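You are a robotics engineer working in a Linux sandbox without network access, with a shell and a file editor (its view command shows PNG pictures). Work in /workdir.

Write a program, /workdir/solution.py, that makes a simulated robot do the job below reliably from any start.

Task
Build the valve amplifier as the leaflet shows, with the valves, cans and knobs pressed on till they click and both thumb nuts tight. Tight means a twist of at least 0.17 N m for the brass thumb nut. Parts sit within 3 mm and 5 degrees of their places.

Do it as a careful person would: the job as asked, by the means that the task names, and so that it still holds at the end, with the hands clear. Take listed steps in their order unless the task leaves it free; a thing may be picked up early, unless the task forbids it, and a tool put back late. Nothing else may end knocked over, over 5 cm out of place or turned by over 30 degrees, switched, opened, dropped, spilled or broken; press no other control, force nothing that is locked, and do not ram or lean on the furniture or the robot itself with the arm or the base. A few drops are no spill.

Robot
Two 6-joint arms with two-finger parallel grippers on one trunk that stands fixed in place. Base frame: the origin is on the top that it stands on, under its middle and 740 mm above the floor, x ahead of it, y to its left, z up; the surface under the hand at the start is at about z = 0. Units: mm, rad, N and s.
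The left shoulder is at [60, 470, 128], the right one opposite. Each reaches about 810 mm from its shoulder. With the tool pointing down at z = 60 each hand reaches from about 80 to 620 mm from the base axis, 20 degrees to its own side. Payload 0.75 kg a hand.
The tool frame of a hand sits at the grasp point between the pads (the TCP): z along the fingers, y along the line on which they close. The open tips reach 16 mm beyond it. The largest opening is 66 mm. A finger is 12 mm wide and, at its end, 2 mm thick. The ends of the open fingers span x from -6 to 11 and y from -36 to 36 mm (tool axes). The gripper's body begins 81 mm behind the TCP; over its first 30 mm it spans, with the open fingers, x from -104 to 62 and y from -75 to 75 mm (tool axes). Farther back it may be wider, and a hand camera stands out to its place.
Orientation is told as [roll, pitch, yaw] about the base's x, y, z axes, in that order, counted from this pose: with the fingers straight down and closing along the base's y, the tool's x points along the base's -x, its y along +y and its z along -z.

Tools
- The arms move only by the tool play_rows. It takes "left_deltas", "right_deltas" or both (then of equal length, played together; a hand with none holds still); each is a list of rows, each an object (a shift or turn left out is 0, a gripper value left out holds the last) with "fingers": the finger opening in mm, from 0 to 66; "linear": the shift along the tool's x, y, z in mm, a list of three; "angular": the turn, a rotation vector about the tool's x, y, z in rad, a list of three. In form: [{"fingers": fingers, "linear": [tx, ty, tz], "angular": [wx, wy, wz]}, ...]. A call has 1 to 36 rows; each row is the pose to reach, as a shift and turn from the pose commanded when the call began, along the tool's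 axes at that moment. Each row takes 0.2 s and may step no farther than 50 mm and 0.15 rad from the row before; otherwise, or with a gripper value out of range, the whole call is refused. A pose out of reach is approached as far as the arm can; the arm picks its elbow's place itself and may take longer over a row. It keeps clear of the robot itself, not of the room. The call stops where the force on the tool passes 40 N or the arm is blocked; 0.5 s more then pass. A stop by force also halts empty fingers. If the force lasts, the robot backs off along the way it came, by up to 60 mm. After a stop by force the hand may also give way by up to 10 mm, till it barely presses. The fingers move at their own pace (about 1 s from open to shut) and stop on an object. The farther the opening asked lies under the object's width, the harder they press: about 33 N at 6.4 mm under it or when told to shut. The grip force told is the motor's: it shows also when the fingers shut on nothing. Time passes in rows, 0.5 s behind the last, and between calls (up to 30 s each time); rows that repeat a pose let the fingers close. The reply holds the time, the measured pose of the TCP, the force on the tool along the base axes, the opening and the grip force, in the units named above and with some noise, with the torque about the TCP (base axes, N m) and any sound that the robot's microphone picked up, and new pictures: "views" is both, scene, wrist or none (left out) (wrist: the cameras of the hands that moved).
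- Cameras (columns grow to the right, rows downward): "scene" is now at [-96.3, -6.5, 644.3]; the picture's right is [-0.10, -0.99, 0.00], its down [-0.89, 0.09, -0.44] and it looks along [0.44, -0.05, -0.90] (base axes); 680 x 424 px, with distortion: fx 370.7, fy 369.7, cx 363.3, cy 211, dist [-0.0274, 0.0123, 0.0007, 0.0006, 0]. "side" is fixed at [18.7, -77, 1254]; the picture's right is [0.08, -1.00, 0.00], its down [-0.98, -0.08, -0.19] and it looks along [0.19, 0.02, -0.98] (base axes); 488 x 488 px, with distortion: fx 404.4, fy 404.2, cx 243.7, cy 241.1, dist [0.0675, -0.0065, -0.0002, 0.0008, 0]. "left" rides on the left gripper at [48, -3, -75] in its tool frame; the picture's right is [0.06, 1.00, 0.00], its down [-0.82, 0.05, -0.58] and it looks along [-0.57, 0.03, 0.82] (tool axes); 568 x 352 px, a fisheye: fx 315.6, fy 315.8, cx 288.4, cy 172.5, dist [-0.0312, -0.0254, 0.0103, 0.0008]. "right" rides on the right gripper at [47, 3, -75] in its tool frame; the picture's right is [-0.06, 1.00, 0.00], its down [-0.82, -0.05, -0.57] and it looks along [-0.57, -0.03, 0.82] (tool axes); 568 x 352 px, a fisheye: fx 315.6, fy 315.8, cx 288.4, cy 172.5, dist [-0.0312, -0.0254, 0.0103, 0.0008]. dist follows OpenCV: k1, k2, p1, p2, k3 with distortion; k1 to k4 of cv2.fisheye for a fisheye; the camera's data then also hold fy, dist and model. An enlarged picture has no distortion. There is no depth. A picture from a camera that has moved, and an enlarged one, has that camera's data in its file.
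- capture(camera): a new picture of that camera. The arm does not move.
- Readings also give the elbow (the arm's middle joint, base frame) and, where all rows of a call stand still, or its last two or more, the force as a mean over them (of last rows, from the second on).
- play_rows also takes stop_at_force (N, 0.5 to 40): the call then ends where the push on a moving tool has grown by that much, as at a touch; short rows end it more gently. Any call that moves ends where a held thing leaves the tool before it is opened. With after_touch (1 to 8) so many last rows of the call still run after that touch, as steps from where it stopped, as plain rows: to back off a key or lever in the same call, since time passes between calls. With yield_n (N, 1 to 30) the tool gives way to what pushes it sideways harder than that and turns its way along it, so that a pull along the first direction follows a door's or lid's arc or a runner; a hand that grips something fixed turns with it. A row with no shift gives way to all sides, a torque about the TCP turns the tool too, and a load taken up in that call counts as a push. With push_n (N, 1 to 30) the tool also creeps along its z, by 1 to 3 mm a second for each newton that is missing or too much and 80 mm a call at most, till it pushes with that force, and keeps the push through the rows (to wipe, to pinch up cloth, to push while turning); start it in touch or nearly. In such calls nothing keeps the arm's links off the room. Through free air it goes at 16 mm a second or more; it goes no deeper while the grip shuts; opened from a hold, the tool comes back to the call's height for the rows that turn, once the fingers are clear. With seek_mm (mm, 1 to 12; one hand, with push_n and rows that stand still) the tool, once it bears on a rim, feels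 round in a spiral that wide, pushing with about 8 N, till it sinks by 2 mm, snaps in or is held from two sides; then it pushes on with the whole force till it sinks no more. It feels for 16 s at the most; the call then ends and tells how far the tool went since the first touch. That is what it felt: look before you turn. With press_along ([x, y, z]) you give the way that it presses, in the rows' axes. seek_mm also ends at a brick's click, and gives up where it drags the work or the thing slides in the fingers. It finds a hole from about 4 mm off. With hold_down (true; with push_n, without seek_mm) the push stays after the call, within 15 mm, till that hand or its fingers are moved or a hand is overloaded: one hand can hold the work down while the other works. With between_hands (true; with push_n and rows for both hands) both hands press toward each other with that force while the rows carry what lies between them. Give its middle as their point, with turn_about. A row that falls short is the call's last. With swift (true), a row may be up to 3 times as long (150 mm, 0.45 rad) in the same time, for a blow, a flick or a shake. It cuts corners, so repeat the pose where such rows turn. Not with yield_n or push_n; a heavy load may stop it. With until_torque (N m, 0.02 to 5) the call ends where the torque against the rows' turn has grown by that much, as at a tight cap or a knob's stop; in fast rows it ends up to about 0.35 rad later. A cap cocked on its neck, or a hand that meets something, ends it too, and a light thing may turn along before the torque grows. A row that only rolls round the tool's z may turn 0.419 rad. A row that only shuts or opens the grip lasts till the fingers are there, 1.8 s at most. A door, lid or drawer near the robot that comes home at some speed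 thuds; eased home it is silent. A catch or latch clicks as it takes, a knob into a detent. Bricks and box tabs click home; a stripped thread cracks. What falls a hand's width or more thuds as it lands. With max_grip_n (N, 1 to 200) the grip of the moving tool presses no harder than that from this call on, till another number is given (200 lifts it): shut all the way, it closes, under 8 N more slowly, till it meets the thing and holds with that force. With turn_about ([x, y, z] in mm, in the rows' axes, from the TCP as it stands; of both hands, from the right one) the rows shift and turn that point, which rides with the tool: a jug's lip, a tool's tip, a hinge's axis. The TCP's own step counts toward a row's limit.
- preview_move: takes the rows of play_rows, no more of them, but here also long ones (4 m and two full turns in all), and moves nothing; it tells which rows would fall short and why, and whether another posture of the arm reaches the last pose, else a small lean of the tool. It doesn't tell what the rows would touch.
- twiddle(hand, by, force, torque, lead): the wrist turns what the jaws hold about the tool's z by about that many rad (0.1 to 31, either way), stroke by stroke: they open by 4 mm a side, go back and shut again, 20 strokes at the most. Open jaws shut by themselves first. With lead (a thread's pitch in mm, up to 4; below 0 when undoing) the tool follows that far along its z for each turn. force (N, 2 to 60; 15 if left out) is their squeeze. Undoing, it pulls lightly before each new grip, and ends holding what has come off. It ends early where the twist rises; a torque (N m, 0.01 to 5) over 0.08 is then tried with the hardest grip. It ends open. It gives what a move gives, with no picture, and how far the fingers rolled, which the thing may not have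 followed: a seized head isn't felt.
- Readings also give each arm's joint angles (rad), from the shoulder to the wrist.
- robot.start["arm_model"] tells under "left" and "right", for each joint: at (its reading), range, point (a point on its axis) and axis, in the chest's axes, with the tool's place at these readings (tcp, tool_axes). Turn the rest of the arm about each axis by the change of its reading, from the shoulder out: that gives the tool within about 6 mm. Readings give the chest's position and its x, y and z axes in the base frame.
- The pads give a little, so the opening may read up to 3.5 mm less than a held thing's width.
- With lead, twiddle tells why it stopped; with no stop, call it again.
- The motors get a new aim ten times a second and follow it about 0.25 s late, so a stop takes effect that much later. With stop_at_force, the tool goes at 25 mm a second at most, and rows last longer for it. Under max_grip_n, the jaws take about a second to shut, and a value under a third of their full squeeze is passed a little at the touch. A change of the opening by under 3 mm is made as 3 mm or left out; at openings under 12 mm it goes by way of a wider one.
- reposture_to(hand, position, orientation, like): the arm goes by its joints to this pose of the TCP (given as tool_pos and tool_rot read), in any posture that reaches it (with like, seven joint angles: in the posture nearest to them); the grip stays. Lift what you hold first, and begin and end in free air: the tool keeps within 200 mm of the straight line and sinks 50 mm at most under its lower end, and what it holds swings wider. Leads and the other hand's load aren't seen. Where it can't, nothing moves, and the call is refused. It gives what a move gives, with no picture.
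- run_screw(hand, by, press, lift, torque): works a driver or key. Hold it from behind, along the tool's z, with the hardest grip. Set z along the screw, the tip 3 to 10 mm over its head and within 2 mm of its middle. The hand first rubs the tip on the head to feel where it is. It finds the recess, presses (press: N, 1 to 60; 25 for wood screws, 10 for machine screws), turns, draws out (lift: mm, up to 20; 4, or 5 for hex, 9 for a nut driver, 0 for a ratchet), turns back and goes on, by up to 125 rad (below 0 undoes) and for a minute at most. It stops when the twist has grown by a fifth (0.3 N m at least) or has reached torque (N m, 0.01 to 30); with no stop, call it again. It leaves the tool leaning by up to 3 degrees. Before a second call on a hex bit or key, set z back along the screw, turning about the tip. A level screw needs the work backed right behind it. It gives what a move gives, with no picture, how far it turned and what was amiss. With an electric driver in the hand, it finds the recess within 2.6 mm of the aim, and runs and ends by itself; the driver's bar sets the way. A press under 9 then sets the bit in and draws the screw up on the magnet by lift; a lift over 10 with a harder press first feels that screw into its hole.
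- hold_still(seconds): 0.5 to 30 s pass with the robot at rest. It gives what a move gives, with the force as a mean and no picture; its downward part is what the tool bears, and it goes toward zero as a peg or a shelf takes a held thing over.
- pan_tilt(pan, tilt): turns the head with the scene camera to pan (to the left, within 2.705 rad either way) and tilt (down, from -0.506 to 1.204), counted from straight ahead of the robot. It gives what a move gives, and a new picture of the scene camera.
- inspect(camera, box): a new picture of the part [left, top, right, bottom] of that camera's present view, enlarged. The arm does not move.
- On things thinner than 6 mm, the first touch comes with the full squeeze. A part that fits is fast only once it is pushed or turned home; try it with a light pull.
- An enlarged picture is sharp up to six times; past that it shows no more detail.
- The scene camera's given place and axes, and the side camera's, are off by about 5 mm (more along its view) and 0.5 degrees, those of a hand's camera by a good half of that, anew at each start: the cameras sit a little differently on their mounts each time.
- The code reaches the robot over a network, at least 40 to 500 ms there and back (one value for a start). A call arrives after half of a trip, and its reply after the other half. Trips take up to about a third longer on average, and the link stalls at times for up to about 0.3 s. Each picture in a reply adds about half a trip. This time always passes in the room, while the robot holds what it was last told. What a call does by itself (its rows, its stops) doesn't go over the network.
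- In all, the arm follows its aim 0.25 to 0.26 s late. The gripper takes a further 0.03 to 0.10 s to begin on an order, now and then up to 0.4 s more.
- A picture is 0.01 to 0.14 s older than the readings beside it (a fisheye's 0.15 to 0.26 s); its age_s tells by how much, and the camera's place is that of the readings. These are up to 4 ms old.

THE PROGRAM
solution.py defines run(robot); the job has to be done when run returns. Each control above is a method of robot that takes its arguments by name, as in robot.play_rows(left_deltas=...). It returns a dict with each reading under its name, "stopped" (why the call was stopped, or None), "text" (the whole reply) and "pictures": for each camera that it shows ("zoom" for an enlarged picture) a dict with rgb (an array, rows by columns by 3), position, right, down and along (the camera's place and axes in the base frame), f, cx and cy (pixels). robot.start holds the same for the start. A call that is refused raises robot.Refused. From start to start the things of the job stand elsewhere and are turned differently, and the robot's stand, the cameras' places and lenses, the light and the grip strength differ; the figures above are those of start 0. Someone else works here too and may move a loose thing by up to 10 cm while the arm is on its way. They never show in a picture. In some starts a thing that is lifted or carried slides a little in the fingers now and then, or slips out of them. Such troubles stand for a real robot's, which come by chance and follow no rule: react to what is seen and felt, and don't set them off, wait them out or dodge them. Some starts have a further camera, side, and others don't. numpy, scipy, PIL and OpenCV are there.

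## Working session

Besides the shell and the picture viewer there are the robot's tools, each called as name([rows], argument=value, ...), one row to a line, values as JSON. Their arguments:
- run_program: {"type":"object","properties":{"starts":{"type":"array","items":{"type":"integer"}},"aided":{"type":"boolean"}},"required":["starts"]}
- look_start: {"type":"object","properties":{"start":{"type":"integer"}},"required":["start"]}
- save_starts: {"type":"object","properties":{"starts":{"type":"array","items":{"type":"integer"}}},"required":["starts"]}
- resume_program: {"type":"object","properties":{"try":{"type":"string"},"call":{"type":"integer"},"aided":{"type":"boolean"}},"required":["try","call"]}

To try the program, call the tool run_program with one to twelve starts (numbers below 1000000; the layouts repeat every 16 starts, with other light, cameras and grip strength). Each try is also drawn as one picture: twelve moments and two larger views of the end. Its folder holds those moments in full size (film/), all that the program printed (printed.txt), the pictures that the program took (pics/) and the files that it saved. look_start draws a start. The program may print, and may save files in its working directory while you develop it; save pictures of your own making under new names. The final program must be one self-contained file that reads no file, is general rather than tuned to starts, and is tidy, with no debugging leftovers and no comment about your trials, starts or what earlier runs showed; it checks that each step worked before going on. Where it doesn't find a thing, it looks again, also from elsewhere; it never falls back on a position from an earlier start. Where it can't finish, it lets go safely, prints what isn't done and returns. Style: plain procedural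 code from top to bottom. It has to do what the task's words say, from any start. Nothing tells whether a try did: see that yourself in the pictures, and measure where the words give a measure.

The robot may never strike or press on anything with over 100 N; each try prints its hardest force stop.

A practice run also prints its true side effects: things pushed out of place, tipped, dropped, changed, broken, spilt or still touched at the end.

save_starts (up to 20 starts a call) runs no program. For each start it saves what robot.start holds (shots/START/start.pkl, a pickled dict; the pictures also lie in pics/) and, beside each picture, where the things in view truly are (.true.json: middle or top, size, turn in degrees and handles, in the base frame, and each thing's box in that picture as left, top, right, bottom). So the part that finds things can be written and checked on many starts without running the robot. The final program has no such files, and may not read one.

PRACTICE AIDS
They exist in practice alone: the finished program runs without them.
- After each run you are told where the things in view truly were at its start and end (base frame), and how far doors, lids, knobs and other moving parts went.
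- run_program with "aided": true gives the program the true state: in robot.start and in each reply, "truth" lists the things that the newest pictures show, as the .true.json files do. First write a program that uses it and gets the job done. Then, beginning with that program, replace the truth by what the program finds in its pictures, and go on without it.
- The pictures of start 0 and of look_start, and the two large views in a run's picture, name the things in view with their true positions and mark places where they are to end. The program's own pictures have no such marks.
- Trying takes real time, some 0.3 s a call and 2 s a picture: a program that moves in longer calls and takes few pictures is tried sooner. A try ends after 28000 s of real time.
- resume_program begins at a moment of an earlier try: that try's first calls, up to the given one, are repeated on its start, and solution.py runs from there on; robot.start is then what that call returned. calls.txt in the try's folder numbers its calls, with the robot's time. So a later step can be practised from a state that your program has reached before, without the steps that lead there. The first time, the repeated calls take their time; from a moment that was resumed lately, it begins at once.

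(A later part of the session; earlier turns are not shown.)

```bash
cd /workdir && ls && wc -l src/*.py && cat dev.py mkres.py rep.sh lg.sh build.py ed.py
```

```text
__pycache__
amp.py
ba.py
build.py
data
dev.py
dv.py
ed.py
exp.py
g1.py
g2.py
g3.py
g4.py
g5.py
g6.py
g7.py
g8.py
g9.py
lay.py
lg.sh
mk.py
mkres.py
mont.py
mos.py
old
pans.py
pics
rep.sh
runs
sh.py
shots
solution.py
src
src_v4
start0
t1.py
t2.py
t3.py
t4.py
t5.py
t6.py
v
vis.py
   31 src/10_head.py
   83 src/20_geometry.py
  199 src/30_arm.py
   92 src/40_camera.py
  105 src/44_shapes.py
  150 src/46_fit.py
  173 src/48_world.py
  157 src/50_calibrate.py
  278 src/55_find.py
  362 src/60_pick.py
  196 src/70_seat.py
   88 src/90_run.py
 1914 total
"""dev wrapper: logging, state snapshots"""
import sys,pickle,time,copy,numpy as np,cv2,re,traceback
sys.path.insert(0,'/workdir')
import amp
from amp import S
np.set_printoptions(precision=2,suppress=True,linewidth=220)
N=[0]; LOG=[None]; T0=time.time()
def fmt(a): return '%.2f'%a if isinstance(a,(float,np.floating)) else str(a)
def note(*a):
    if LOG[0] is None: print(*map(fmt,a)); return
    LOG[0].write('[%d %.0fs] '%(N[0],S.now['clock'])+' '.join(map(fmt,a))+'\n'); LOG[0].flush()
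amp.note=note
READ=re.compile(r'^(clock|left_|right_|chest|head pan|truth|(left|right) joints allow)')
def extra(r): return ' | '.join(l for l in r['text'].split('\n') if not READ.match(l) and l!=r['stopped'])
class Wrap:
    def __init__(s,robot,start=None): s.r=robot; s.start=start or robot.start; s.Refused=robot.Refused; s.f=open('acts.txt','w'); s.truth=robot.start.get('truth')
    def __getattr__(s,name):
        def call(**k):
            try: r=getattr(s.r,name)(**k)
            except s.r.Refused as e: s.f.write(f'REFUSED {name} {e}\n'); s.f.flush(); raise
            N[0]+=1
            if r.get('truth'): s.truth=r['truth']
            h=k.get('hand') or ('left' if 'left_deltas' in k else 'right')
            kk={a:(len(b) if 'deltas' in a else b) for a,b in k.items() if a not in('position','orientation','like')}
            if h+'_deltas' in k and 'fingers' in k[h+'_deltas'][0]: kk['fingers']=round(k[h+'_deltas'][0]['fingers'],1)
            t=f"{N[0]} {name} {kk}"
            if h+'_tool_pos' in r: t+=f" t={r['clock']} p={r[h+'_tool_pos']} F={r[h+'_contact_force']} w={r[h+'_gripper_width']} g={r[h+'_gripper_force']} stop={str(r['stopped'])[:75]} {extra(r)}"
            s.f.write(t+'\n'); s.f.flush()
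            return r
        return call
def begin(robot):
    LOG[0]=open('log.txt','w'); return Wrap(robot)
def strip(r): return {k:v for k,v in r.items() if k!='pictures'}
def snap(name):
    d={k:v for k,v in vars(S).items() if k not in('robot','overview')}; d['now']=strip(d['now'])
    pickle.dump((N[0],d,S.robot.start),open(f'{name}.pkl','wb')); note('snapshot',name,N[0])
def restore(path,robot=None):
    N[0],d,start=pickle.load(open(path,'rb')); vars(S).update(d)
    for p in S.loose+[a.held for a in S.arms.values() if a.held]: p.kind=amp.KINDS[p.kind.name]
    S.tried_grips=getattr(S,'tried_grips',[]); S.clicks=getattr(S,'clicks',0)
    S.fitted=[(amp.KINDS[k.name],s) for k,s in S.fitted]
    if robot: LOG[0]=open('log.txt','w'); S.robot=Wrap(robot,start)
    else: S.robot=amp.Record(start=start)
def keep(name,obj): pickle.dump(obj,open(name+'.pkl','wb'))

def crop(view,pts,size=220,margin=12,gam=.75,marks=()):
    px=amp.project(view,pts); m=margin*amp.pixels_per_mm(view,np.mean(pts,0))
    lo,hi=np.maximum(px.min(0)-m,0),np.minimum(px.max(0)+m,view.rgb.shape[1::-1]); k=size/max((hi-lo).max(),9); lo=(lo+hi)/2-size/2/k
    im=cv2.GaussianBlur(view.rgb,(0,0),max(.4/k,.1)) if k<1 else view.rgb
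    im=cv2.warpAffine(im,np.c_[k*np.eye(2),-k*lo],(size,size),flags=cv2.INTER_CUBIC); im=(255*np.clip(im/220,0,1)**gam).astype(np.uint8)
    for P,col in marks:
        if len(P):
            for p in (amp.project(view,P)-lo)*k: cv2.circle(im,tuple(int(np.clip(a,-999,9999)*16) for a in p),13,col,-1,cv2.LINE_AA,4)
    return im
def line(view,pieces,pose):
    v=amp.Record(**vars(view)); v.tint=view.rgb; return amp.apply(pose,amp.outline(v,pieces,pose).points)
def draw(view,kind,pose,size=220,margin=10,text=''):
    im=crop(view,amp.apply(pose,np.concatenate([p.points for p in kind.shape])),size,margin,marks=[(line(view,kind.shape,pose),(0,255,0))])
    cv2.putText(im,text,(2,12),0,.45,(255,0,255)); return im
import os
def seen(name,views,kind,pose):
    if LOG[0] is None or pose is None: return
    os.makedirs('seen',exist_ok=True)
    for i,v in enumerate(views):
        cv2.imwrite(f'seen/{N[0]:04d}_{name}{i}.jpg',draw(v,kind,pose,300,14,f'{N[0]} {name} {v.camera}')[...,::-1])
    pickle.dump(([amp.Record(**{**vars(v),'rgb':cv2.imencode('.jpg',v.rgb,[1,97])[1]}) for v in views],kind.name,pose,S.white,getattr(S,'table_tint',None)),open(f'seen/{N[0]:04d}_{name}.pkl','wb'))
amp.seen=seen; amp.snap=snap
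def unseen(path):
    views,name,pose,S.white,S.table_tint=pickle.load(open(path,'rb'))
    for v in views: v.rgb=cv2.imdecode(v.rgb,1)
    return views,amp.KINDS[name],pose
def truth(name,near=None):
    ts=[t for t in S.robot.truth or [] if name in t['name']]
    if near is not None and ts:
        d=S.chassis0[:3,3]-[*S.robot.start['truth'][0]['centre'][:2],0]; ts=[min(ts,key=lambda t:amp.length(t['centre']+d-near))]
    return [(t['centre'],t['tilt']) for t in ts]
"""mkres.py run snap first : writes solution.py resuming there; mkres.py fresh"""
import sys,pickle
sys.path.insert(0,'/workdir'); import amp
head='''import sys; sys.path.insert(0,'/workdir/%s')
import amp
sys.path.append('/workdir')
from dev import *; from amp import *
def run(robot):
    try:
'''
tail='''    except Exception: note('CRASH',traceback.format_exc()[-1200:])
    note('END',len(S.fitted),'real',time.time()-T0,'cpu',time.process_time())
'''
if sys.argv[1]=='fresh': body='        amp.run(begin(robot))\n'
else:
    run,sn,a=sys.argv[1:4]
    body=f'''        restore('/workdir/runs/{run}/{sn}.pkl',robot)
        if '{sn}'[0]=='t': free_hands(); survey(list(KINDS))
        {"STEPS[%s:]=[]"%sys.argv[4] if len(sys.argv)>4 else ""}
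        build({a}); free_hands()
'''
    print('call',pickle.load(open(f'/workdir/runs/{run}/{sn}.pkl','rb'))[0])
open('/workdir/solution.py','w').write(head%''+body+tail)
#!/bin/bash
# rep.sh RUN : troubles of every start
for d in runs/$1_*; do echo "== $d"; grep -h "TROUBLE\|END\|CRASH" $d/log.txt | cut -c1-130 | awk '{k=$0; sub(/^\[[^]]*\]/,"",k); if(k!=p) print; p=k}'; grep -h "heard: [^s]\|left the tool\|40 N\|blocked\|out of reach\|REFUSED" $d/acts.txt | sed 's/ p=.*stop=/ /; s/play_rows//; s/_deltas//' | cut -c1-${2:-210}; done
#!/bin/bash
# lg.sh RUN START from to [filter]
awk -v a=$3 -v b=$4 '{ if (match($0,/^\[[0-9]+ /)) n=substr($0,2,RLENGTH-2)+0; if (n>=a && n<=b) print }' runs/$1_start$2/log.txt | grep -v "${5:-settle\|snapshot}" | cut -c1-${6:-200} | sed 's/  */ /g'
import glob,sys,re
text=''.join(open(f).read() for f in sorted(glob.glob('/workdir/src/*.py')))
open('/workdir/amp.py','w').write(text)
if 'final' in sys.argv:
    open('/workdir/solution.py','w').write(''.join(l for l in text.splitlines(True) if not l.rstrip().endswith('# dev')).rstrip()+'\n')
def sub(p,a,b):
    p='/workdir/'+p if '.' in p else __import__('glob').glob(f'/workdir/src/{p}_*.py')[0]
    s=open(p).read(); assert s.count(a)==1,(p,s.count(a),a); open(p,'w').write(s.replace(a,b))
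```

```bash
cd /workdir && cat src/10_head.py src/20_geometry.py src/30_arm.py
```

```text
"""Builds the valve amplifier with two soft arms.

The cameras and both arms are first calibrated against the dots on the chassis. Then each part
is found, picked, measured in the hand, put in its place and checked, in the leaflet's order.

Lengths are in mm and angles in rad. A pose is a 4 x 4 matrix. A part's own frame has its origin
in the middle of its lower end and z pointing up along it.
"""
import contextlib
import itertools
from types import SimpleNamespace as Record

import cv2
import numpy as np
from scipy import ndimage
from scipy.optimize import least_squares
from scipy.spatial import cKDTree
from scipy.spatial.transform import Rotation

# All that the program has found out so far; run() fills it.
S = Record()


class Trouble(Exception):
    """An attempt that did not work; the text says why."""


class Hopeless(Trouble):
    """A trouble that trying again will not mend."""


# ---------------------------------------------------------------- geometry

X, Y, Z = range(3)


def shift(x=0.0, y=0.0, z=0.0):
    offset = np.stack(np.broadcast_arrays(x, y, z), -1)
    pose = np.tile(np.eye(4), offset.shape[:-1] + (1, 1))
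    pose[..., :3, 3] = offset
    return pose


def turn(axis, angle):
    i, j = (axis + 1) % 3, (axis + 2) % 3
    pose = np.tile(np.eye(4), np.shape(angle) + (1, 1))
    pose[..., i, i] = pose[..., j, j] = np.cos(angle)
    pose[..., j, i] = np.sin(angle)
    pose[..., i, j] = -np.sin(angle)
    return pose


def frame(axes, origin):
    pose = np.eye(4)
    pose[:3, :3], pose[:3, 3] = axes, origin
    return pose


def from_vector(v):
    """The pose for a shift (first three numbers) and a rotation vector (last three)."""
    return frame(cv2.Rodrigues(np.array(v[3:], float))[0], v[:3])


def to_vector(pose):
    return np.concatenate([pose[..., :3, 3], Rotation.from_matrix(pose[..., :3, :3]).as_rotvec()], -1)


def inverse(pose):
    return np.linalg.inv(pose)


def apply(pose, points):
    """Points given in the frame of a pose (or of several), in the outer frame."""
    points = np.asarray(points, float)
    origin = pose[..., :3, 3] if points.ndim == 1 else pose[..., None, :3, 3]
    return points @ np.swapaxes(pose[..., :3, :3], -1, -2) + origin


def length(v):
    return np.linalg.norm(v, axis=-1)


def unit(v):
    return v / np.maximum(length(v), 1e-9)[..., None]


def wrap(angle):
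    return (angle + np.pi) % (2 * np.pi) - np.pi


def heading(v):
    return np.arctan2(v[..., 1], v[..., 0])


def circle(radius, z, angles):
    return np.stack(np.broadcast_arrays(radius * np.cos(angles), radius * np.sin(angles), z), -1)


def around(count):
    return np.arange(count) * 2 * np.pi / count


def grid(low, high, step, z=0.0):
    steps = np.broadcast_to(step, 2)
    x, y = np.meshgrid(*(np.arange(a, b + 1e-6, s) for a, b, s in zip(low, high, steps)), indexing="ij")
    return np.stack([x, y, np.full(x.shape, float(z))], -1)


def between(a, b, shares):
    """Poses on the straight way from a to b."""
    step = to_vector(inverse(a) @ b)
    return np.array([a @ from_vector(step * share) for share in shares])


# ---------------------------------------------------------------- the arms

LEFT, RIGHT = "left", "right"
SHOULDER = {LEFT: (60, 470, 128), RIGHT: (60, -470, 128)}
UPPER_ARM, CRANK, FOREARM, WRIST_TO_TCP = 305.94, 0.1974, 300.0, 199.8
LOWEST = np.array([-2.6, -1.5, 0.42, -2.3, 0.3, -2.98])  # clear of the stops and of singular postures
HIGHEST = np.array([2.6, 1.17, 2.95, 2.3, 2.14, 2.98])
PARKED = np.array([0.0, -0.6, 1.85, 0.0, 1.85, 0.0])
DOWN = turn(Y, np.pi)
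# Friction leaves each joint short of its aim. It lags by USUAL_LAG when it goes the way of the
# sign of DEAD_BAND, as it does on the way down, and by DEAD_BAND less when it goes the other way.
DEAD_BAND = np.array([0.007, 0.028, 0.013, 0.01, -0.01, 0.008])
USUAL_LAG = np.array([0.0035, -0.002, 0.001, 0.005, -0.005, 0.004])
RUN_UP = np.array([0.008, 0.022, 0.012, 0.01, -0.01, 0.008])
STIFFNESS = np.array([135, 280, 390, 65, 105, 5]) * 1000.0  # N mm for each rad of lag


def links(hand, q):
    """The frames of the elbow, the wrist and the tool for these joint angles."""
    elbow = shift(*SHOULDER[hand]) @ turn(Z, q[..., 0]) @ turn(Y, q[..., 1] + CRANK) @ shift(z=UPPER_ARM)
    wrist = elbow @ turn(Y, q[..., 2] - CRANK) @ shift(z=FOREARM)
    tool = wrist @ turn(Z, q[..., 3]) @ turn(Y, q[..., 4]) @ turn(Z, q[..., 5]) @ shift(z=WRIST_TO_TCP)
    return elbow, wrist, tool


def solve_joints(hand, pose):
    """Joint angles for a tool pose, elbow up; NaN where it is too far."""
    centre = pose[..., :3, 3] - WRIST_TO_TCP * pose[..., :3, 2] - SHOULDER[hand]
    far = length(centre)
    with np.errstate(invalid="ignore"):
        bend = np.arccos((far ** 2 - UPPER_ARM ** 2 - FOREARM ** 2) / (2 * UPPER_ARM * FOREARM))
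    lean = np.arccos(centre[..., 2] / far) - np.arctan2(FOREARM * np.sin(bend), UPPER_ARM + FOREARM * np.cos(bend))
    rest = turn(Y, -lean - bend) @ turn(Z, -heading(centre)) @ pose
    return np.stack([heading(centre), lean - CRANK, bend + CRANK, np.arctan2(rest[..., 1, 2], rest[..., 0, 2]),
                     np.arccos(np.clip(rest[..., 2, 2], -1, 1)), np.arctan2(rest[..., 2, 1], -rest[..., 2, 0])], -1)


def tool_pose(hand, motors):
    """Where the tool truly is at these motor readings."""
    arm = S.arms[hand]
    return arm.base @ links(hand, motors + arm.offsets)[2]


def motors_for(hand, pose):
    arm = S.arms[hand]
    return wrap(solve_joints(hand, inverse(arm.base) @ pose) - arm.offsets)


def joint_room(motors):
    """How far the nearest joint is from its limit; below zero where the pose is out of reach."""
    return np.nan_to_num(np.minimum(motors - LOWEST, HIGHEST - motors).min(-1), nan=-1.0)


def other_than(hand):
    return RIGHT if hand == LEFT else LEFT


def read_pose(hand):
    axes = Rotation.from_euler("xyz", S.now[hand + "_tool_rot"]).as_matrix()
    return frame(axes @ DOWN[:3, :3], S.now[hand + "_tool_pos"])


def motors_now(hand):
    return solve_joints(hand, read_pose(hand))


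def tool_now(hand):
    return tool_pose(hand, motors_now(hand))


def opening(hand):
    return S.now[hand + "_gripper_width"]


def act(name, **arguments):
    """One call to the robot; keeps its readings."""
    try:
        reply = getattr(S.robot, name)(**arguments)
    except S.robot.Refused as refusal:
        raise Trouble(f"the robot refused a call: {refusal}") from None
    if "left_tool_pos" in reply:
        S.now = reply
    S.clicks += any(sound in line for line in reply["text"].splitlines() if line.startswith("heard") for sound in ("snap", "click"))
    return reply


def rows_to(hand, aims):
    return [{"linear": v[:3].tolist(), "angular": v[3:].tolist()} for v in to_vector(inverse(S.arms[hand].aim) @ aims)]


def play(hand, aims, fingers=None, **options):
    """One call of rows; aims are poses as the motors read them. Tells whether all were played."""
    arm, rows = S.arms[hand], rows_to(hand, aims)
    if fingers is not None:
        rows[0]["fingers"] = float(fingers)
    reply = act("play_rows", **{hand + "_deltas": rows}, **options)
    arm.aim = aims[-1]
    played = not reply["stopped"] and "out of reach" not in reply["text"]
    if not played or "push_n" in options:
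        lose_aim(hand)
    if arm.held and "left the tool" in str(reply["stopped"]):
        lose_hold(hand)
    return played


def lose_hold(hand):
    held, S.arms[hand].held = S.arms[hand].held, None
    S.lost_at = (tool_now(hand) @ held.pose)[:3, 3]
    raise Trouble(f"the {held.kind.name} slipped out of the {hand} hand")


def lose_aim(hand):
    """After a stop or a push the commanded pose is only known to be near the measured one."""
    arm = S.arms[hand]
    arm.goal, arm.backwards, arm.aim_known = motors_now(hand), np.zeros(6), False
    arm.aim = links(hand, arm.goal + arm.lag)[2]


def reset_aim(hand):
    """In free air, command a known pose again."""
    arm = S.arms[hand]
    if not arm.aim_known:
        lose_aim(hand)
        angles = Rotation.from_matrix((arm.aim @ DOWN)[:3, :3]).as_euler("xyz")
        act("reposture_to", hand=hand, position=arm.aim[:3, 3].tolist(), orientation=angles.tolist(),
            like=list(S.now[hand + "_joint angles"]))
        arm.aim_known = True


def follow(hand, waypoints, step=45.0, **options):
    """Go by the joints through these motor angles, about `step` mm a row, making up for friction."""
    arm = S.arms[hand]
    aims, last = [], solve_joints(hand, arm.aim)
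    for goal in waypoints:
        arm.backwards = np.where(abs(goal - arm.goal) > 2e-4, (goal - arm.goal) * DEAD_BAND < 0, arm.backwards)
        ends = np.array([arm.goal, goal]) + arm.lag - DEAD_BAND * arm.backwards
        fine = links(hand, np.linspace(*ends, 13))[2]
        moves = to_vector(inverse(fine[:-1]) @ fine[1:])
        count = int(12 * max(length(moves[:, :3]).max() / step, length(moves[:, 3:]).max() / 0.135)) + 1
        rows = np.linspace(*ends, count + 1)[1:]
        jump = to_vector(inverse(links(hand, last)[2]) @ links(hand, rows[0])[2])
        if length(jump[:3]) > 49 or length(jump[3:]) > 0.145:
            aims.append((last + rows[0]) / 2)
        aims += list(rows)
        arm.goal, last = goal, rows[-1]
    poses = links(hand, np.array(aims))[2]
    return all(play(hand, poses[first:first + 36], **options) for first in range(0, len(poses), 36))


def set_fingers(hand, width, **options):
    return play(hand, S.arms[hand].aim[None], fingers=width, **options)


def tool_goal(hand):
    return tool_pose(hand, S.arms[hand].goal)


def slide(hand, end, step=12.0, **options):
    """Move the tool in a straight line to a pose."""
    way = to_vector(inverse(tool_goal(hand)) @ end)
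    count = int(max(length(way[:3]) / step, length(way[3:]) / 0.1)) + 1
    motors = motors_for(hand, between(tool_goal(hand), end, np.linspace(0, 1, count + 1)[1:]))
    if joint_room(motors).min() < -0.12:
        raise Trouble("a straight move is out of reach")
    return follow(hand, [*motors, motors[-1]], **options)


def learn_lag(hand):
    arm = S.arms[hand]
    arm.lag = np.clip(arm.lag + 0.8 * (arm.goal - motors_now(hand)), USUAL_LAG - 0.02, USUAL_LAG + 0.02)


def settle(hand, pose, within=0.6):
    """Bring the tool exactly to a pose in free air, learning how far each joint lags."""
    goal = motors_for(hand, pose)
    if joint_room(goal) < -0.1:
        raise Trouble("the place is out of reach")
    reset_aim(hand)
    for _ in range(4):
        if not follow(hand, goal - np.outer((1, 1, 0.5, 0.15, 0, 0), RUN_UP)):
            raise Trouble("the hand met something on its way")
        note("   settle", hand, tool_now(hand)[:3, 3] - pose[:3, 3], 1000 * (goal - motors_now(hand)))  # dev
        learn_lag(hand)
        if length(tool_now(hand)[:3, 3] - pose[:3, 3]) < within:
            break


def reach_in(hand, pose):
    """Slide the open fingers on to a pose, stopping at a touch. Tells whether they got there."""
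    for _ in range(3):
        free = slide(hand, pose, stop_at_force=12)
        miss = to_vector(inverse(pose) @ tool_now(hand))[:3]
        note("reached", miss, free)  # dev
        if not free or length(miss) < 3:
            break
        learn_lag(hand)
    return miss[2] > -4.5
```

```bash
cd /workdir && cat src/40_camera.py src/44_shapes.py src/46_fit.py
```

```text
# ---------------------------------------------------------------- cameras

SCENE = "scene"
WORK_AREA = [(20, -480, 0), (20, 380, 0), (720, -600, 60), (720, 420, 60), (150, -560, 60), (150, 420, 60)]


def given_pose(picture):
    u, _, v = np.linalg.svd(np.column_stack([picture["right"], picture["down"], picture["along"]]))
    return frame(u @ v, picture["position"])


def camera_pose(camera, given=None):
    """The true pose of a camera: now, or when it was said to be at `given`."""
    if camera == SCENE:
        return S.scene_pose
    arm = S.arms[camera]
    motors = motors_now(camera) if given is None else solve_joints(camera, given @ inverse(arm.given_mount))
    return tool_pose(camera, motors) @ arm.mount


def raw_pixels(camera, rays):
    """Where rays in a camera's frame fall in its plain, distorted picture."""
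    lens = S.robot.start["pictures"][camera]
    off_axis = np.maximum(length(rays[:, :2]), 1e-9)
    angle = np.arctan2(off_axis, rays[:, 2])
    radius = angle if lens.get("model") == "fisheye" else np.tan(np.minimum(angle, 1.05))
    radius = radius * (1 + lens["dist"][0] * radius ** 2 + lens["dist"][1] * radius ** 4)
    return rays[:, :2] * (lens["f"] * radius / off_axis)[:, None] + (lens["cx"], lens["cy"])


def box_round(camera, points):
    """The part of a camera's picture that holds these points."""
    pixels = raw_pixels(camera, apply(inverse(camera_pose(camera)), points))
    size = S.robot.start["pictures"][camera]["rgb"].shape[1::-1]
    return np.clip(pixels.min(0), 0, size), np.clip(pixels.max(0), 0, size)


def enlarge(camera, low, high):
    if (high - low).min() < 8:
        raise Trouble(f"the place is out of the {camera} camera's view")
    box = [int(v) for v in (*np.floor(low), *np.ceil(high))]
    picture = act("inspect", camera=camera, box=box)["pictures"]["zoom"]
    given = given_pose(picture)
    return Record(camera=camera, rgb=picture["rgb"], f=picture["f"], centre=np.array([picture["cx"], picture["cy"]]),
                  given=given, pose=camera_pose(camera, given), hidden_by=hand_hulls(camera))


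def look(camera, points):
    """An enlarged picture that shows these points."""
    return enlarge(camera, *box_round(camera, np.asarray(points, float)))


def panorama(points, tiles=3, f=1000.0):
    """One sharp picture from the scene camera, put together from enlarged ones."""
    low, high = box_round(SCENE, np.asarray(points, float))
    size = (high - low) / tiles
    parts = [enlarge(SCENE, np.maximum(low + size * cell - 2, low), np.minimum(low + size * np.add(cell, 1) + 2, high))
             for cell in np.ndindex(tiles, tiles)]
    corners = np.array([(np.array([(0, 0), p.rgb.shape[1::-1]]) - p.centre) * f / p.f for p in parts]).reshape(-1, 2)
    centre = -np.floor(corners.min(0))
    width, height = np.ceil(corners.max(0) + centre).astype(int)
    rgb = np.zeros((height, width, 3), np.uint8)
    for part in parts:
        scale = f / part.f
        matrix = np.column_stack([scale * np.eye(2), centre - scale * part.centre])
        warped = cv2.warpAffine(part.rgb, matrix, (width, height))
        shown = cv2.warpAffine(np.uint8(part.rgb.any(-1)), matrix, (width, height), flags=cv2.INTER_NEAREST)
        inside = cv2.erode(shown, np.ones((3, 3))) > 0
        rgb[inside] = warped[inside]
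    return Record(camera=SCENE, rgb=rgb, f=f, centre=centre, pose=S.scene_pose, hidden_by=[])


def project(view, points, pose=None):
    local = apply(inverse(view.pose if pose is None else pose), points)
    return view.f * local[..., :2] / np.maximum(local[..., 2:], 1.0) + view.centre


def on_level(view, pixels, z):
    """The points at height z that these pixels show."""
    flat = (np.asarray(pixels, float) - view.centre) / view.f
    rays = np.concatenate([flat, np.ones_like(flat[..., :1])], -1) @ view.pose[:3, :3].T
    return view.pose[:3, 3] + rays * ((z - view.pose[2, 3]) / np.minimum(rays[..., 2:], -1e-3))


def pixels_per_mm(view, point):
    return view.f / max(apply(inverse(view.pose), point)[2], 1.0)


def cube(centre, half):
    return np.asarray(centre, float) + np.multiply(half, 2 * np.array(list(np.ndindex(2, 2, 2))) - 1)


# ---------------------------------------------------------------- what the parts look like

ANY, RED, YELLOW, BLUE, BLACK, COPPER, BRASS, GREY, PAPER, DARK = range(10)
# Each colour's log(red / green), log(blue / green) and log(brightness) against the chassis's
# plate: the middles, then the spreads.
COLOURS = {RED: ((0.9, 0.06, -1.0), (0.4, 0.2, 0.9)), YELLOW: ((0.12, -1.15, -0.6), (0.15, 0.55, 0.9)),
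           BLUE: ((-0.38, 0.75, -0.85), (0.28, 0.33, 0.9)), BLACK: ((-0.06, 0.12, -1.7), (0.25, 0.25, 0.75)),
           COPPER: ((0.42, -0.27, -0.85), (0.2, 0.2, 0.9)), BRASS: ((0.21, -0.92, -1.0), (0.13, 0.35, 1.3)),
           GREY: ((-0.07, 0.15, -0.4), (0.13, 0.13, 1.2)), PAPER: ((0, 0.05, 0.05), (0.12, 0.2, 0.35)),
           DARK: ((0.2, -0.2, -2.2), (1.5, 1.5, 1.0))}
UP, UNDER = (0, 0, 1), (0, 0, -1)


def piece(points, colour=ANY, weight=1.0, facing=None, solid=False):
    """A convex piece of a thing. A flat one shows only from the side that it is facing."""
    return Record(points=np.asarray(points, float), colour=colour, weight=weight, facing=facing, solid=solid)


def disc(radius, z, x=0.0, y=0.0):
    return circle(radius, z, around(32)) + (x, y, 0)


def drum(radius, low, high, rounding=0.0):
    bends = np.linspace(0, np.pi / 2, 5 if rounding else 1)
    return np.concatenate([disc(radius, low)] + [disc(radius - rounding * (1 - np.cos(a)), high - rounding * (1 - np.sin(a)))
                                                 for a in bends])


def rounded_block(half, rounding):
    ball = unit(np.array([p for p in np.ndindex(3, 3, 3) if p != (1, 1, 1)]) - 1.0)
    return (cube((0, 0, half[2]), np.subtract(half, rounding))[:, None] + rounding * ball).reshape(-1, 3)


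def part_kind(name, shape, half, height, mark, sign, grip, width=None, plugs_in=False, most_tilt=np.pi):
    """At the point `mark` a part shows its `sign`: a colour, or rings of these radii.
    For fitting it is held from above at the height `grip`, where it is `width` wide."""
    return Record(name=name, shape=shape, half=np.broadcast_to(half, 2), is_round=np.isscalar(half), height=height,
                  mark=np.array(mark, float), sign=sign, grip=grip, width=width or 2 * np.min(half), plugs_in=plugs_in,
                  most_tilt=most_tilt, corners=np.concatenate([part.points for part in shape]))


def plug():
    return [piece(drum(9.3, 2, 13), ANY, 0.4), piece(drum(4, 0, 13), ANY, 0.4)]


def valve(name, colour, radius, height):
    glass = radius - 0.9
    dome = np.concatenate([disc((glass - 2.2) * np.cos(a), height - 8.7 + 4.8 * np.sin(a)) for a in np.linspace(-1.3, 1.3, 7)])
    shape = [piece(drum(radius, 13, 31.5, 0.8), colour, 1.6, solid=True), piece(drum(glass, 31.5, height, 7.5), ANY, 0.5),
             piece(disc(radius, 13), colour, 0.5, UNDER), piece(disc(radius - 0.5, 31.5), ANY, 0.5, UP), piece(dome, ANY, 0.5, solid=True),
             *(piece(disc(glass - 0.7, z), ANY, 0.4, solid=True) for z in (36, height - 15.5))] + plug()
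    return part_kind(name, shape, radius, height, (0, 0, 22), colour, height - 12, 2 * glass, plugs_in=True)


def tube(radius, bore, low, high, colour, inside):
    return [piece(drum(radius, low, high), colour), piece(disc(radius, high), colour, 1.0, UP),
            piece(disc(bore, high), inside, 1.0 + 4 / bore, UP), piece(disc(bore, 0), inside, 1.0, UNDER)]


RECTIFIER = valve("rectifier valve", BLACK, 16, 99)
POWER_VALVE = valve("power valve", RED, 15.5, 89)
INPUT_VALVE = valve("input valve", YELLOW, 14.5, 69)
CAN = part_kind("capacitor can", [piece(drum(15, 13, 71, 1.5), BLUE, solid=True), piece(disc(12, 71), GREY, 0.7, UP)] + plug(),
                15, 71, (0, 0, 38), BLUE, 59, plugs_in=True)
SHIELD = part_kind("valve shield", tube(20, 17.7, 0, 66, COPPER, ANY), 20, 66, (0, 0, 22), COPPER, 60, most_tilt=np.pi / 2)
SPACER = part_kind("guard spacer", tube(10, 2.9, 0, 52, GREY, DARK), 10, 52, (0, 0, 52), (2.9, 10), 48, most_tilt=np.pi / 2)
NUT = part_kind("thumb nut", [piece(drum(12.2, 5, 14, 0.6), BRASS), piece(disc(11.7, 14), BRASS, 0.7, UP), piece(disc(2.75, 14), ANY, 2.0, UP)],
                12.2, 14, (0, 0, 12), BRASS, 19)
KNOB = part_kind("knob", [piece(drum(13.7, 0, 18, 1.0), BLACK), piece(disc(12.2, 18), GREY, 1.0, UP)], 13.7, 18, (0, 0, 18), (12.2,), 19)
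TRANSFORMER = part_kind(
    "output transformer",
    [piece(rounded_block((26, 23, 25), 4), BLACK), piece(cube((0, 0, 50), (26, 10, 0)), GREY, 1.0, UP),
     *(piece(cube((side * 26, 0, 37), (0, 10, 13)), GREY, 0.7, (side, 0, 0)) for side in (-1, 1))],
    (26, 23), 50, (0, 0, 15), BLACK, 42)
GUARD = part_kind(
    "valve guard",
    [piece(cube((0, 0, 5), (156, 28, 0)), GREY, 0.6, UP),
     *(piece(disc(radius, 5, side * x), ANY, 1.0, UP) for radius, x in ((21.4, 30), (17.9, 88), (3, 143)) for side in (-1, 1))],
    (156, 28), 5, (30, 0, 5), (21.4,), 10, most_tilt=0.3)
KINDS = (TRANSFORMER, RECTIFIER, CAN, POWER_VALVE, INPUT_VALVE, SHIELD, SPACER, GUARD, NUT, KNOB)
LEAFLET_HALF, LEAFLET_SLANT, LEAFLET_LEAN = 214, 292, 0.61
GUARD_REST_Z = 16.0

# The chassis's frame lies on the table under its middle, x along it and y towards its back.
CHASSIS_HALF = (172, 100)
PLATE_Z, SOCKET_Z, STUD_TOP, SHAFT_TOP = 45.0, 59.5, 114.0, 58.0
FRONT_ROW, BACK_ROW = -8, 62
SOCKETS = np.array([(x, FRONT_ROW, SOCKET_Z) for x in (-88, -30, 30, 88)] + [(x, BACK_ROW, SOCKET_Z) for x in (-52, 0, 52)])
PIN_HOLES = np.concatenate([socket + circle(8.73, 0, around(8)) for socket in SOCKETS])
DIAL_DOTS = np.concatenate([circle(18.77, PLATE_Z, np.radians(np.linspace(-45, 225, 11))) + (x, -71.1, 0)
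                            for x in (-49.4, 49.4)])
DOTS = np.concatenate([PIN_HOLES, DIAL_DOTS])


def pair(kind, x, y, z):
    return [(kind, shift(side * x, y, z)) for side in (-1, 1)]


# The leaflet's steps in their order: each part's kind and its seat on the chassis.
STEPS = (pair(TRANSFORMER, 119, 61, PLATE_Z) + [(RECTIFIER, shift(0, BACK_ROW, 46.5))] + pair(CAN, 52, BACK_ROW, 46.5)
         + pair(POWER_VALVE, 88, FRONT_ROW, 46.5) + pair(INPUT_VALVE, 30, FRONT_ROW, 46.5) + pair(SHIELD, 30, FRONT_ROW, PLATE_Z)
         + pair(SPACER, 143, FRONT_ROW, PLATE_Z) + [(GUARD, shift(0, FRONT_ROW, 97))] + pair(NUT, 143, FRONT_ROW, 102)
         + pair(KNOB, 50, -72, 47.5))


# ---------------------------------------------------------------- fitting shapes to pictures

DIRECTIONS = 12


def tint_of(rgb):
    red, green, blue = np.log(np.moveaxis(rgb, -1, 0) + np.float32(0.04))
    return np.stack([red - green, blue - green, (red + green + blue) / 3], -1)


def patch(view, points, detail):
    """The part of a view round these points, at most `detail` pixels a mm, as edge and colour maps."""
    pixels = project(view, points)
    size = view.rgb.shape[1::-1]
    low, high = np.clip(pixels.min(0), 0, size).astype(int), np.clip(pixels.max(0) + 1, 0, size).astype(int)
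    scale = pixels_per_mm(view, np.mean(points, 0))
    shrink = min(1.0, detail / scale)
    if (high - low).min() * shrink < 8:
        return None
    crop = view.rgb[low[1]:high[1], low[0]:high[0]]
    rgb = cv2.resize(np.float32(crop / S.white[view.camera]), None, fx=shrink, fy=shrink, interpolation=cv2.INTER_AREA)
    smooth = cv2.GaussianBlur(rgb, (0, 0), 0.9)
    down, across = np.gradient(smooth, axis=(0, 1))
    xx, xy, yy = (across * across).sum(-1), (across * down).sum(-1), (down * down).sum(-1)
    slopes = np.array([np.sqrt(abs(xx * c * c + 2 * xy * c * s + yy * s * s))
                       for c, s, _ in circle(1, 0, around(DIRECTIONS) / 2).astype(np.float32)])
    edges = np.maximum(slopes - np.roll(slopes, DIRECTIONS // 2, 0) - 0.004, 0)
    edges *= cv2.erode(np.uint8(rgb.any(-1)), np.ones((7, 7)))
    return Record(camera=view.camera, pose=view.pose, f=view.f * shrink, centre=(view.centre - low + 0.5) * shrink - 0.5,
                  scale=scale * shrink, edges=edges / (edges + 0.012), hidden_by=view.hidden_by, tint=tint_of(smooth))


def likeness(tint, colour):
    """From 0 to 1: how well these tints match a colour."""
    if colour == ANY:
        return np.ones(tint.shape[:-1], np.float32)
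    middle, spread = np.float32(COLOURS[colour])
    return 1 / (1 + (((tint - middle) / spread) ** 2).sum(-1) ** 2)


def hull_of(pixels):
    return cv2.convexHull(np.float32(pixels), returnPoints=False)[:, 0]


def silhouette(view, points):
    pixels = project(view, points)
    return pixels[hull_of(pixels)]


def within(pixels, corners, margin=0.0):
    """Which pixels lie inside a convex hull by more than the margin."""
    along = unit(np.roll(corners, -1, 0) - corners)
    inward = along[:, ::-1] * (-1, 1)
    return (pixels @ inward.T - (corners * inward).sum(1)).min(1) > margin


def outline(view, pieces, pose, spacing=2.5):
    """Points on the edges that a thing shows, with each one's inward direction in the picture."""
    eye = apply(inverse(pose), view.pose[:3, 3])
    shown = []
    for part in pieces:
        middle = part.points.mean(0)
        if part.facing is None or unit(eye - middle) @ part.facing > 0.12:
            pixels = project(view, apply(pose, part.points))
            ring = hull_of(pixels)
            shown.append((part, length(eye - middle), part.points[ring], pixels[ring]))
    covers = [(-1, silhouette(view, points)) for points in view.hidden_by]
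    covers += [(far, pixels) for part, far, _, pixels in shown if part.solid]
    rows = []
    for part, far, corners, pixels in shown:
        sides = np.roll(pixels, -1, 0) - pixels
        marks = np.append(0, length(sides).cumsum())
        count = int(marks[-1] * far / view.f / spacing) + 4
        at = (np.arange(count) + 0.5) * marks[-1] / count
        side = np.searchsorted(marks, at) - 1
        share = ((at - marks[side]) / np.diff(marks)[side])[:, None]
        points = corners[side] + share * (np.roll(corners, -1, 0) - corners)[side]
        seen = project(view, apply(pose, points))
        clear = ((seen > 2) & (seen < np.array(view.tint.shape[1::-1]) - 3)).all(1)
        for nearer, cover in covers:
            if nearer < far:
                clear &= ~within(seen, cover, -1.0)
        rows.append(np.column_stack([points, unit(sides[side])[:, ::-1] * (-1, 1), np.full(count, part.colour),
                                     np.full(count, part.weight)])[clear])
    rows = np.concatenate(rows)
    return Record(points=rows[:, :3], inward=rows[:, 3:5], colours=rows[:, 5].astype(int), weights=rows[:, 6],
                  direction=np.round(heading(rows[:, 3:5]) * DIRECTIONS / np.pi).astype(int) % DIRECTIONS)


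def inset(view):
    """How many pixels inside an edge its colour is read."""
    return 1.6 + 0.3 * view.scale


def nearest_pixel(image, pixels):
    height, width = image.shape[:2]
    return np.clip((pixels[..., 1] + 0.5).astype(int), 0, height - 1), np.clip((pixels[..., 0] + 0.5).astype(int), 0, width - 1)


def rough_scores(view, pieces, pose, shifts):
    """How well a pose fits a picture after each of many shifts, give or take a millimetre or two."""
    if not hasattr(view, "wide_edges"):
        view.wide_edges = np.array([cv2.blur(cv2.dilate(e, np.ones((3, 3))), (3, 3)) for e in view.edges])
        view.likeness = np.array([likeness(view.tint, colour) for colour in range(len(COLOURS) + 1)])
    line = outline(view, pieces, pose, 4.0)
    back = inverse(view.pose)
    local = np.float32(apply(back @ pose, line.points)) + np.float32(shifts @ back[:3, :3].T)[:, None]
    pixels = local[..., :2] * (np.float32(view.f) / np.maximum(local[..., 2:], 1)) + np.float32(view.centre)
    edge = view.wide_edges[(line.direction, *nearest_pixel(view.tint, pixels))]
    colour = view.likeness[(line.colours, *nearest_pixel(view.tint, pixels + np.float32((inset(view) + 1) * line.inward)))]
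    return (edge * (0.2 + 0.8 * colour)) @ line.weights / (line.weights.sum() + 3)


def edge_offsets(view, line, pose, reach):
    """For each outline point: how far inward the matching edge lies, and how sure that is."""
    steps = np.arange(-int(3 * reach) - 2, int(3 * reach) + 3)
    pixels = project(view, apply(pose, line.points))[:, None] + steps[:, None] * line.inward[:, None]
    layers = np.broadcast_to(line.direction[:, None], pixels.shape[:2])
    edge = ndimage.map_coordinates(view.edges, [layers, pixels[..., 1], pixels[..., 0]], order=1)
    before, here, after = edge[:, :-2], edge[:, 1:-1], edge[:, 2:]
    offsets = steps[1:-1] + np.clip(0.5 * (after - before) / np.maximum(2 * here - before - after, 1e-6), -0.5, 0.5)
    sure = here * (here > before) * (here >= after) * np.exp(-0.5 * (offsets / reach) ** 2)
    tint = view.tint[nearest_pixel(view.tint, pixels[:, 1:-1] + inset(view) * line.inward[:, None])]
    for colour in np.unique(line.colours):
        sure[line.colours == colour] *= 0.2 + 0.8 * likeness(tint[line.colours == colour], colour)
    return (sure ** 2 * offsets).sum(1) / ((sure ** 2).sum(1) + 1e-9), sure.max(1, initial=0)


def refine(views, pieces, start, pivot, doubt, reaches=(2.0, 1.5, 1.0, 0.7, 0.5, 0.3, 0.3)):
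    """Fit a pose to the edges in these patches. Gives it with a score from 0 to 1 for each patch.

    `doubt` tells how far the pose may be off: a shift and a turn in the frame `pivot`."""
    change, pose, local = np.zeros(6), start, inverse(pivot) @ start
    for reach in reaches:
        nudged = pivot @ np.array([from_vector(change + d) for d in np.diag([1e-3] * 6)]) @ local
        normal, pull, scores = np.diag(np.power(doubt, -2.0)), -change * np.power(doubt, -2.0), []
        for view in views:
            line = outline(view, pieces, pose)
            spread = max(reach * view.scale, 0.9)
            offsets, sure = edge_offsets(view, line, pose, spread)
            moves = project(view, apply(nudged, line.points)) - project(view, apply(pose, line.points))
            slopes = (moves * line.inward).sum(-1) / 1e-3
            weights = sure * line.weights / spread ** 2
            normal, pull = normal + (slopes * weights) @ slopes.T, pull + slopes @ (weights * offsets)
            scores.append(sure @ line.weights / (line.weights.sum() + 5))
        change = change + np.linalg.solve(normal, pull)
        pose = pivot @ from_vector(change) @ local
    return pose, np.array(scores)
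```

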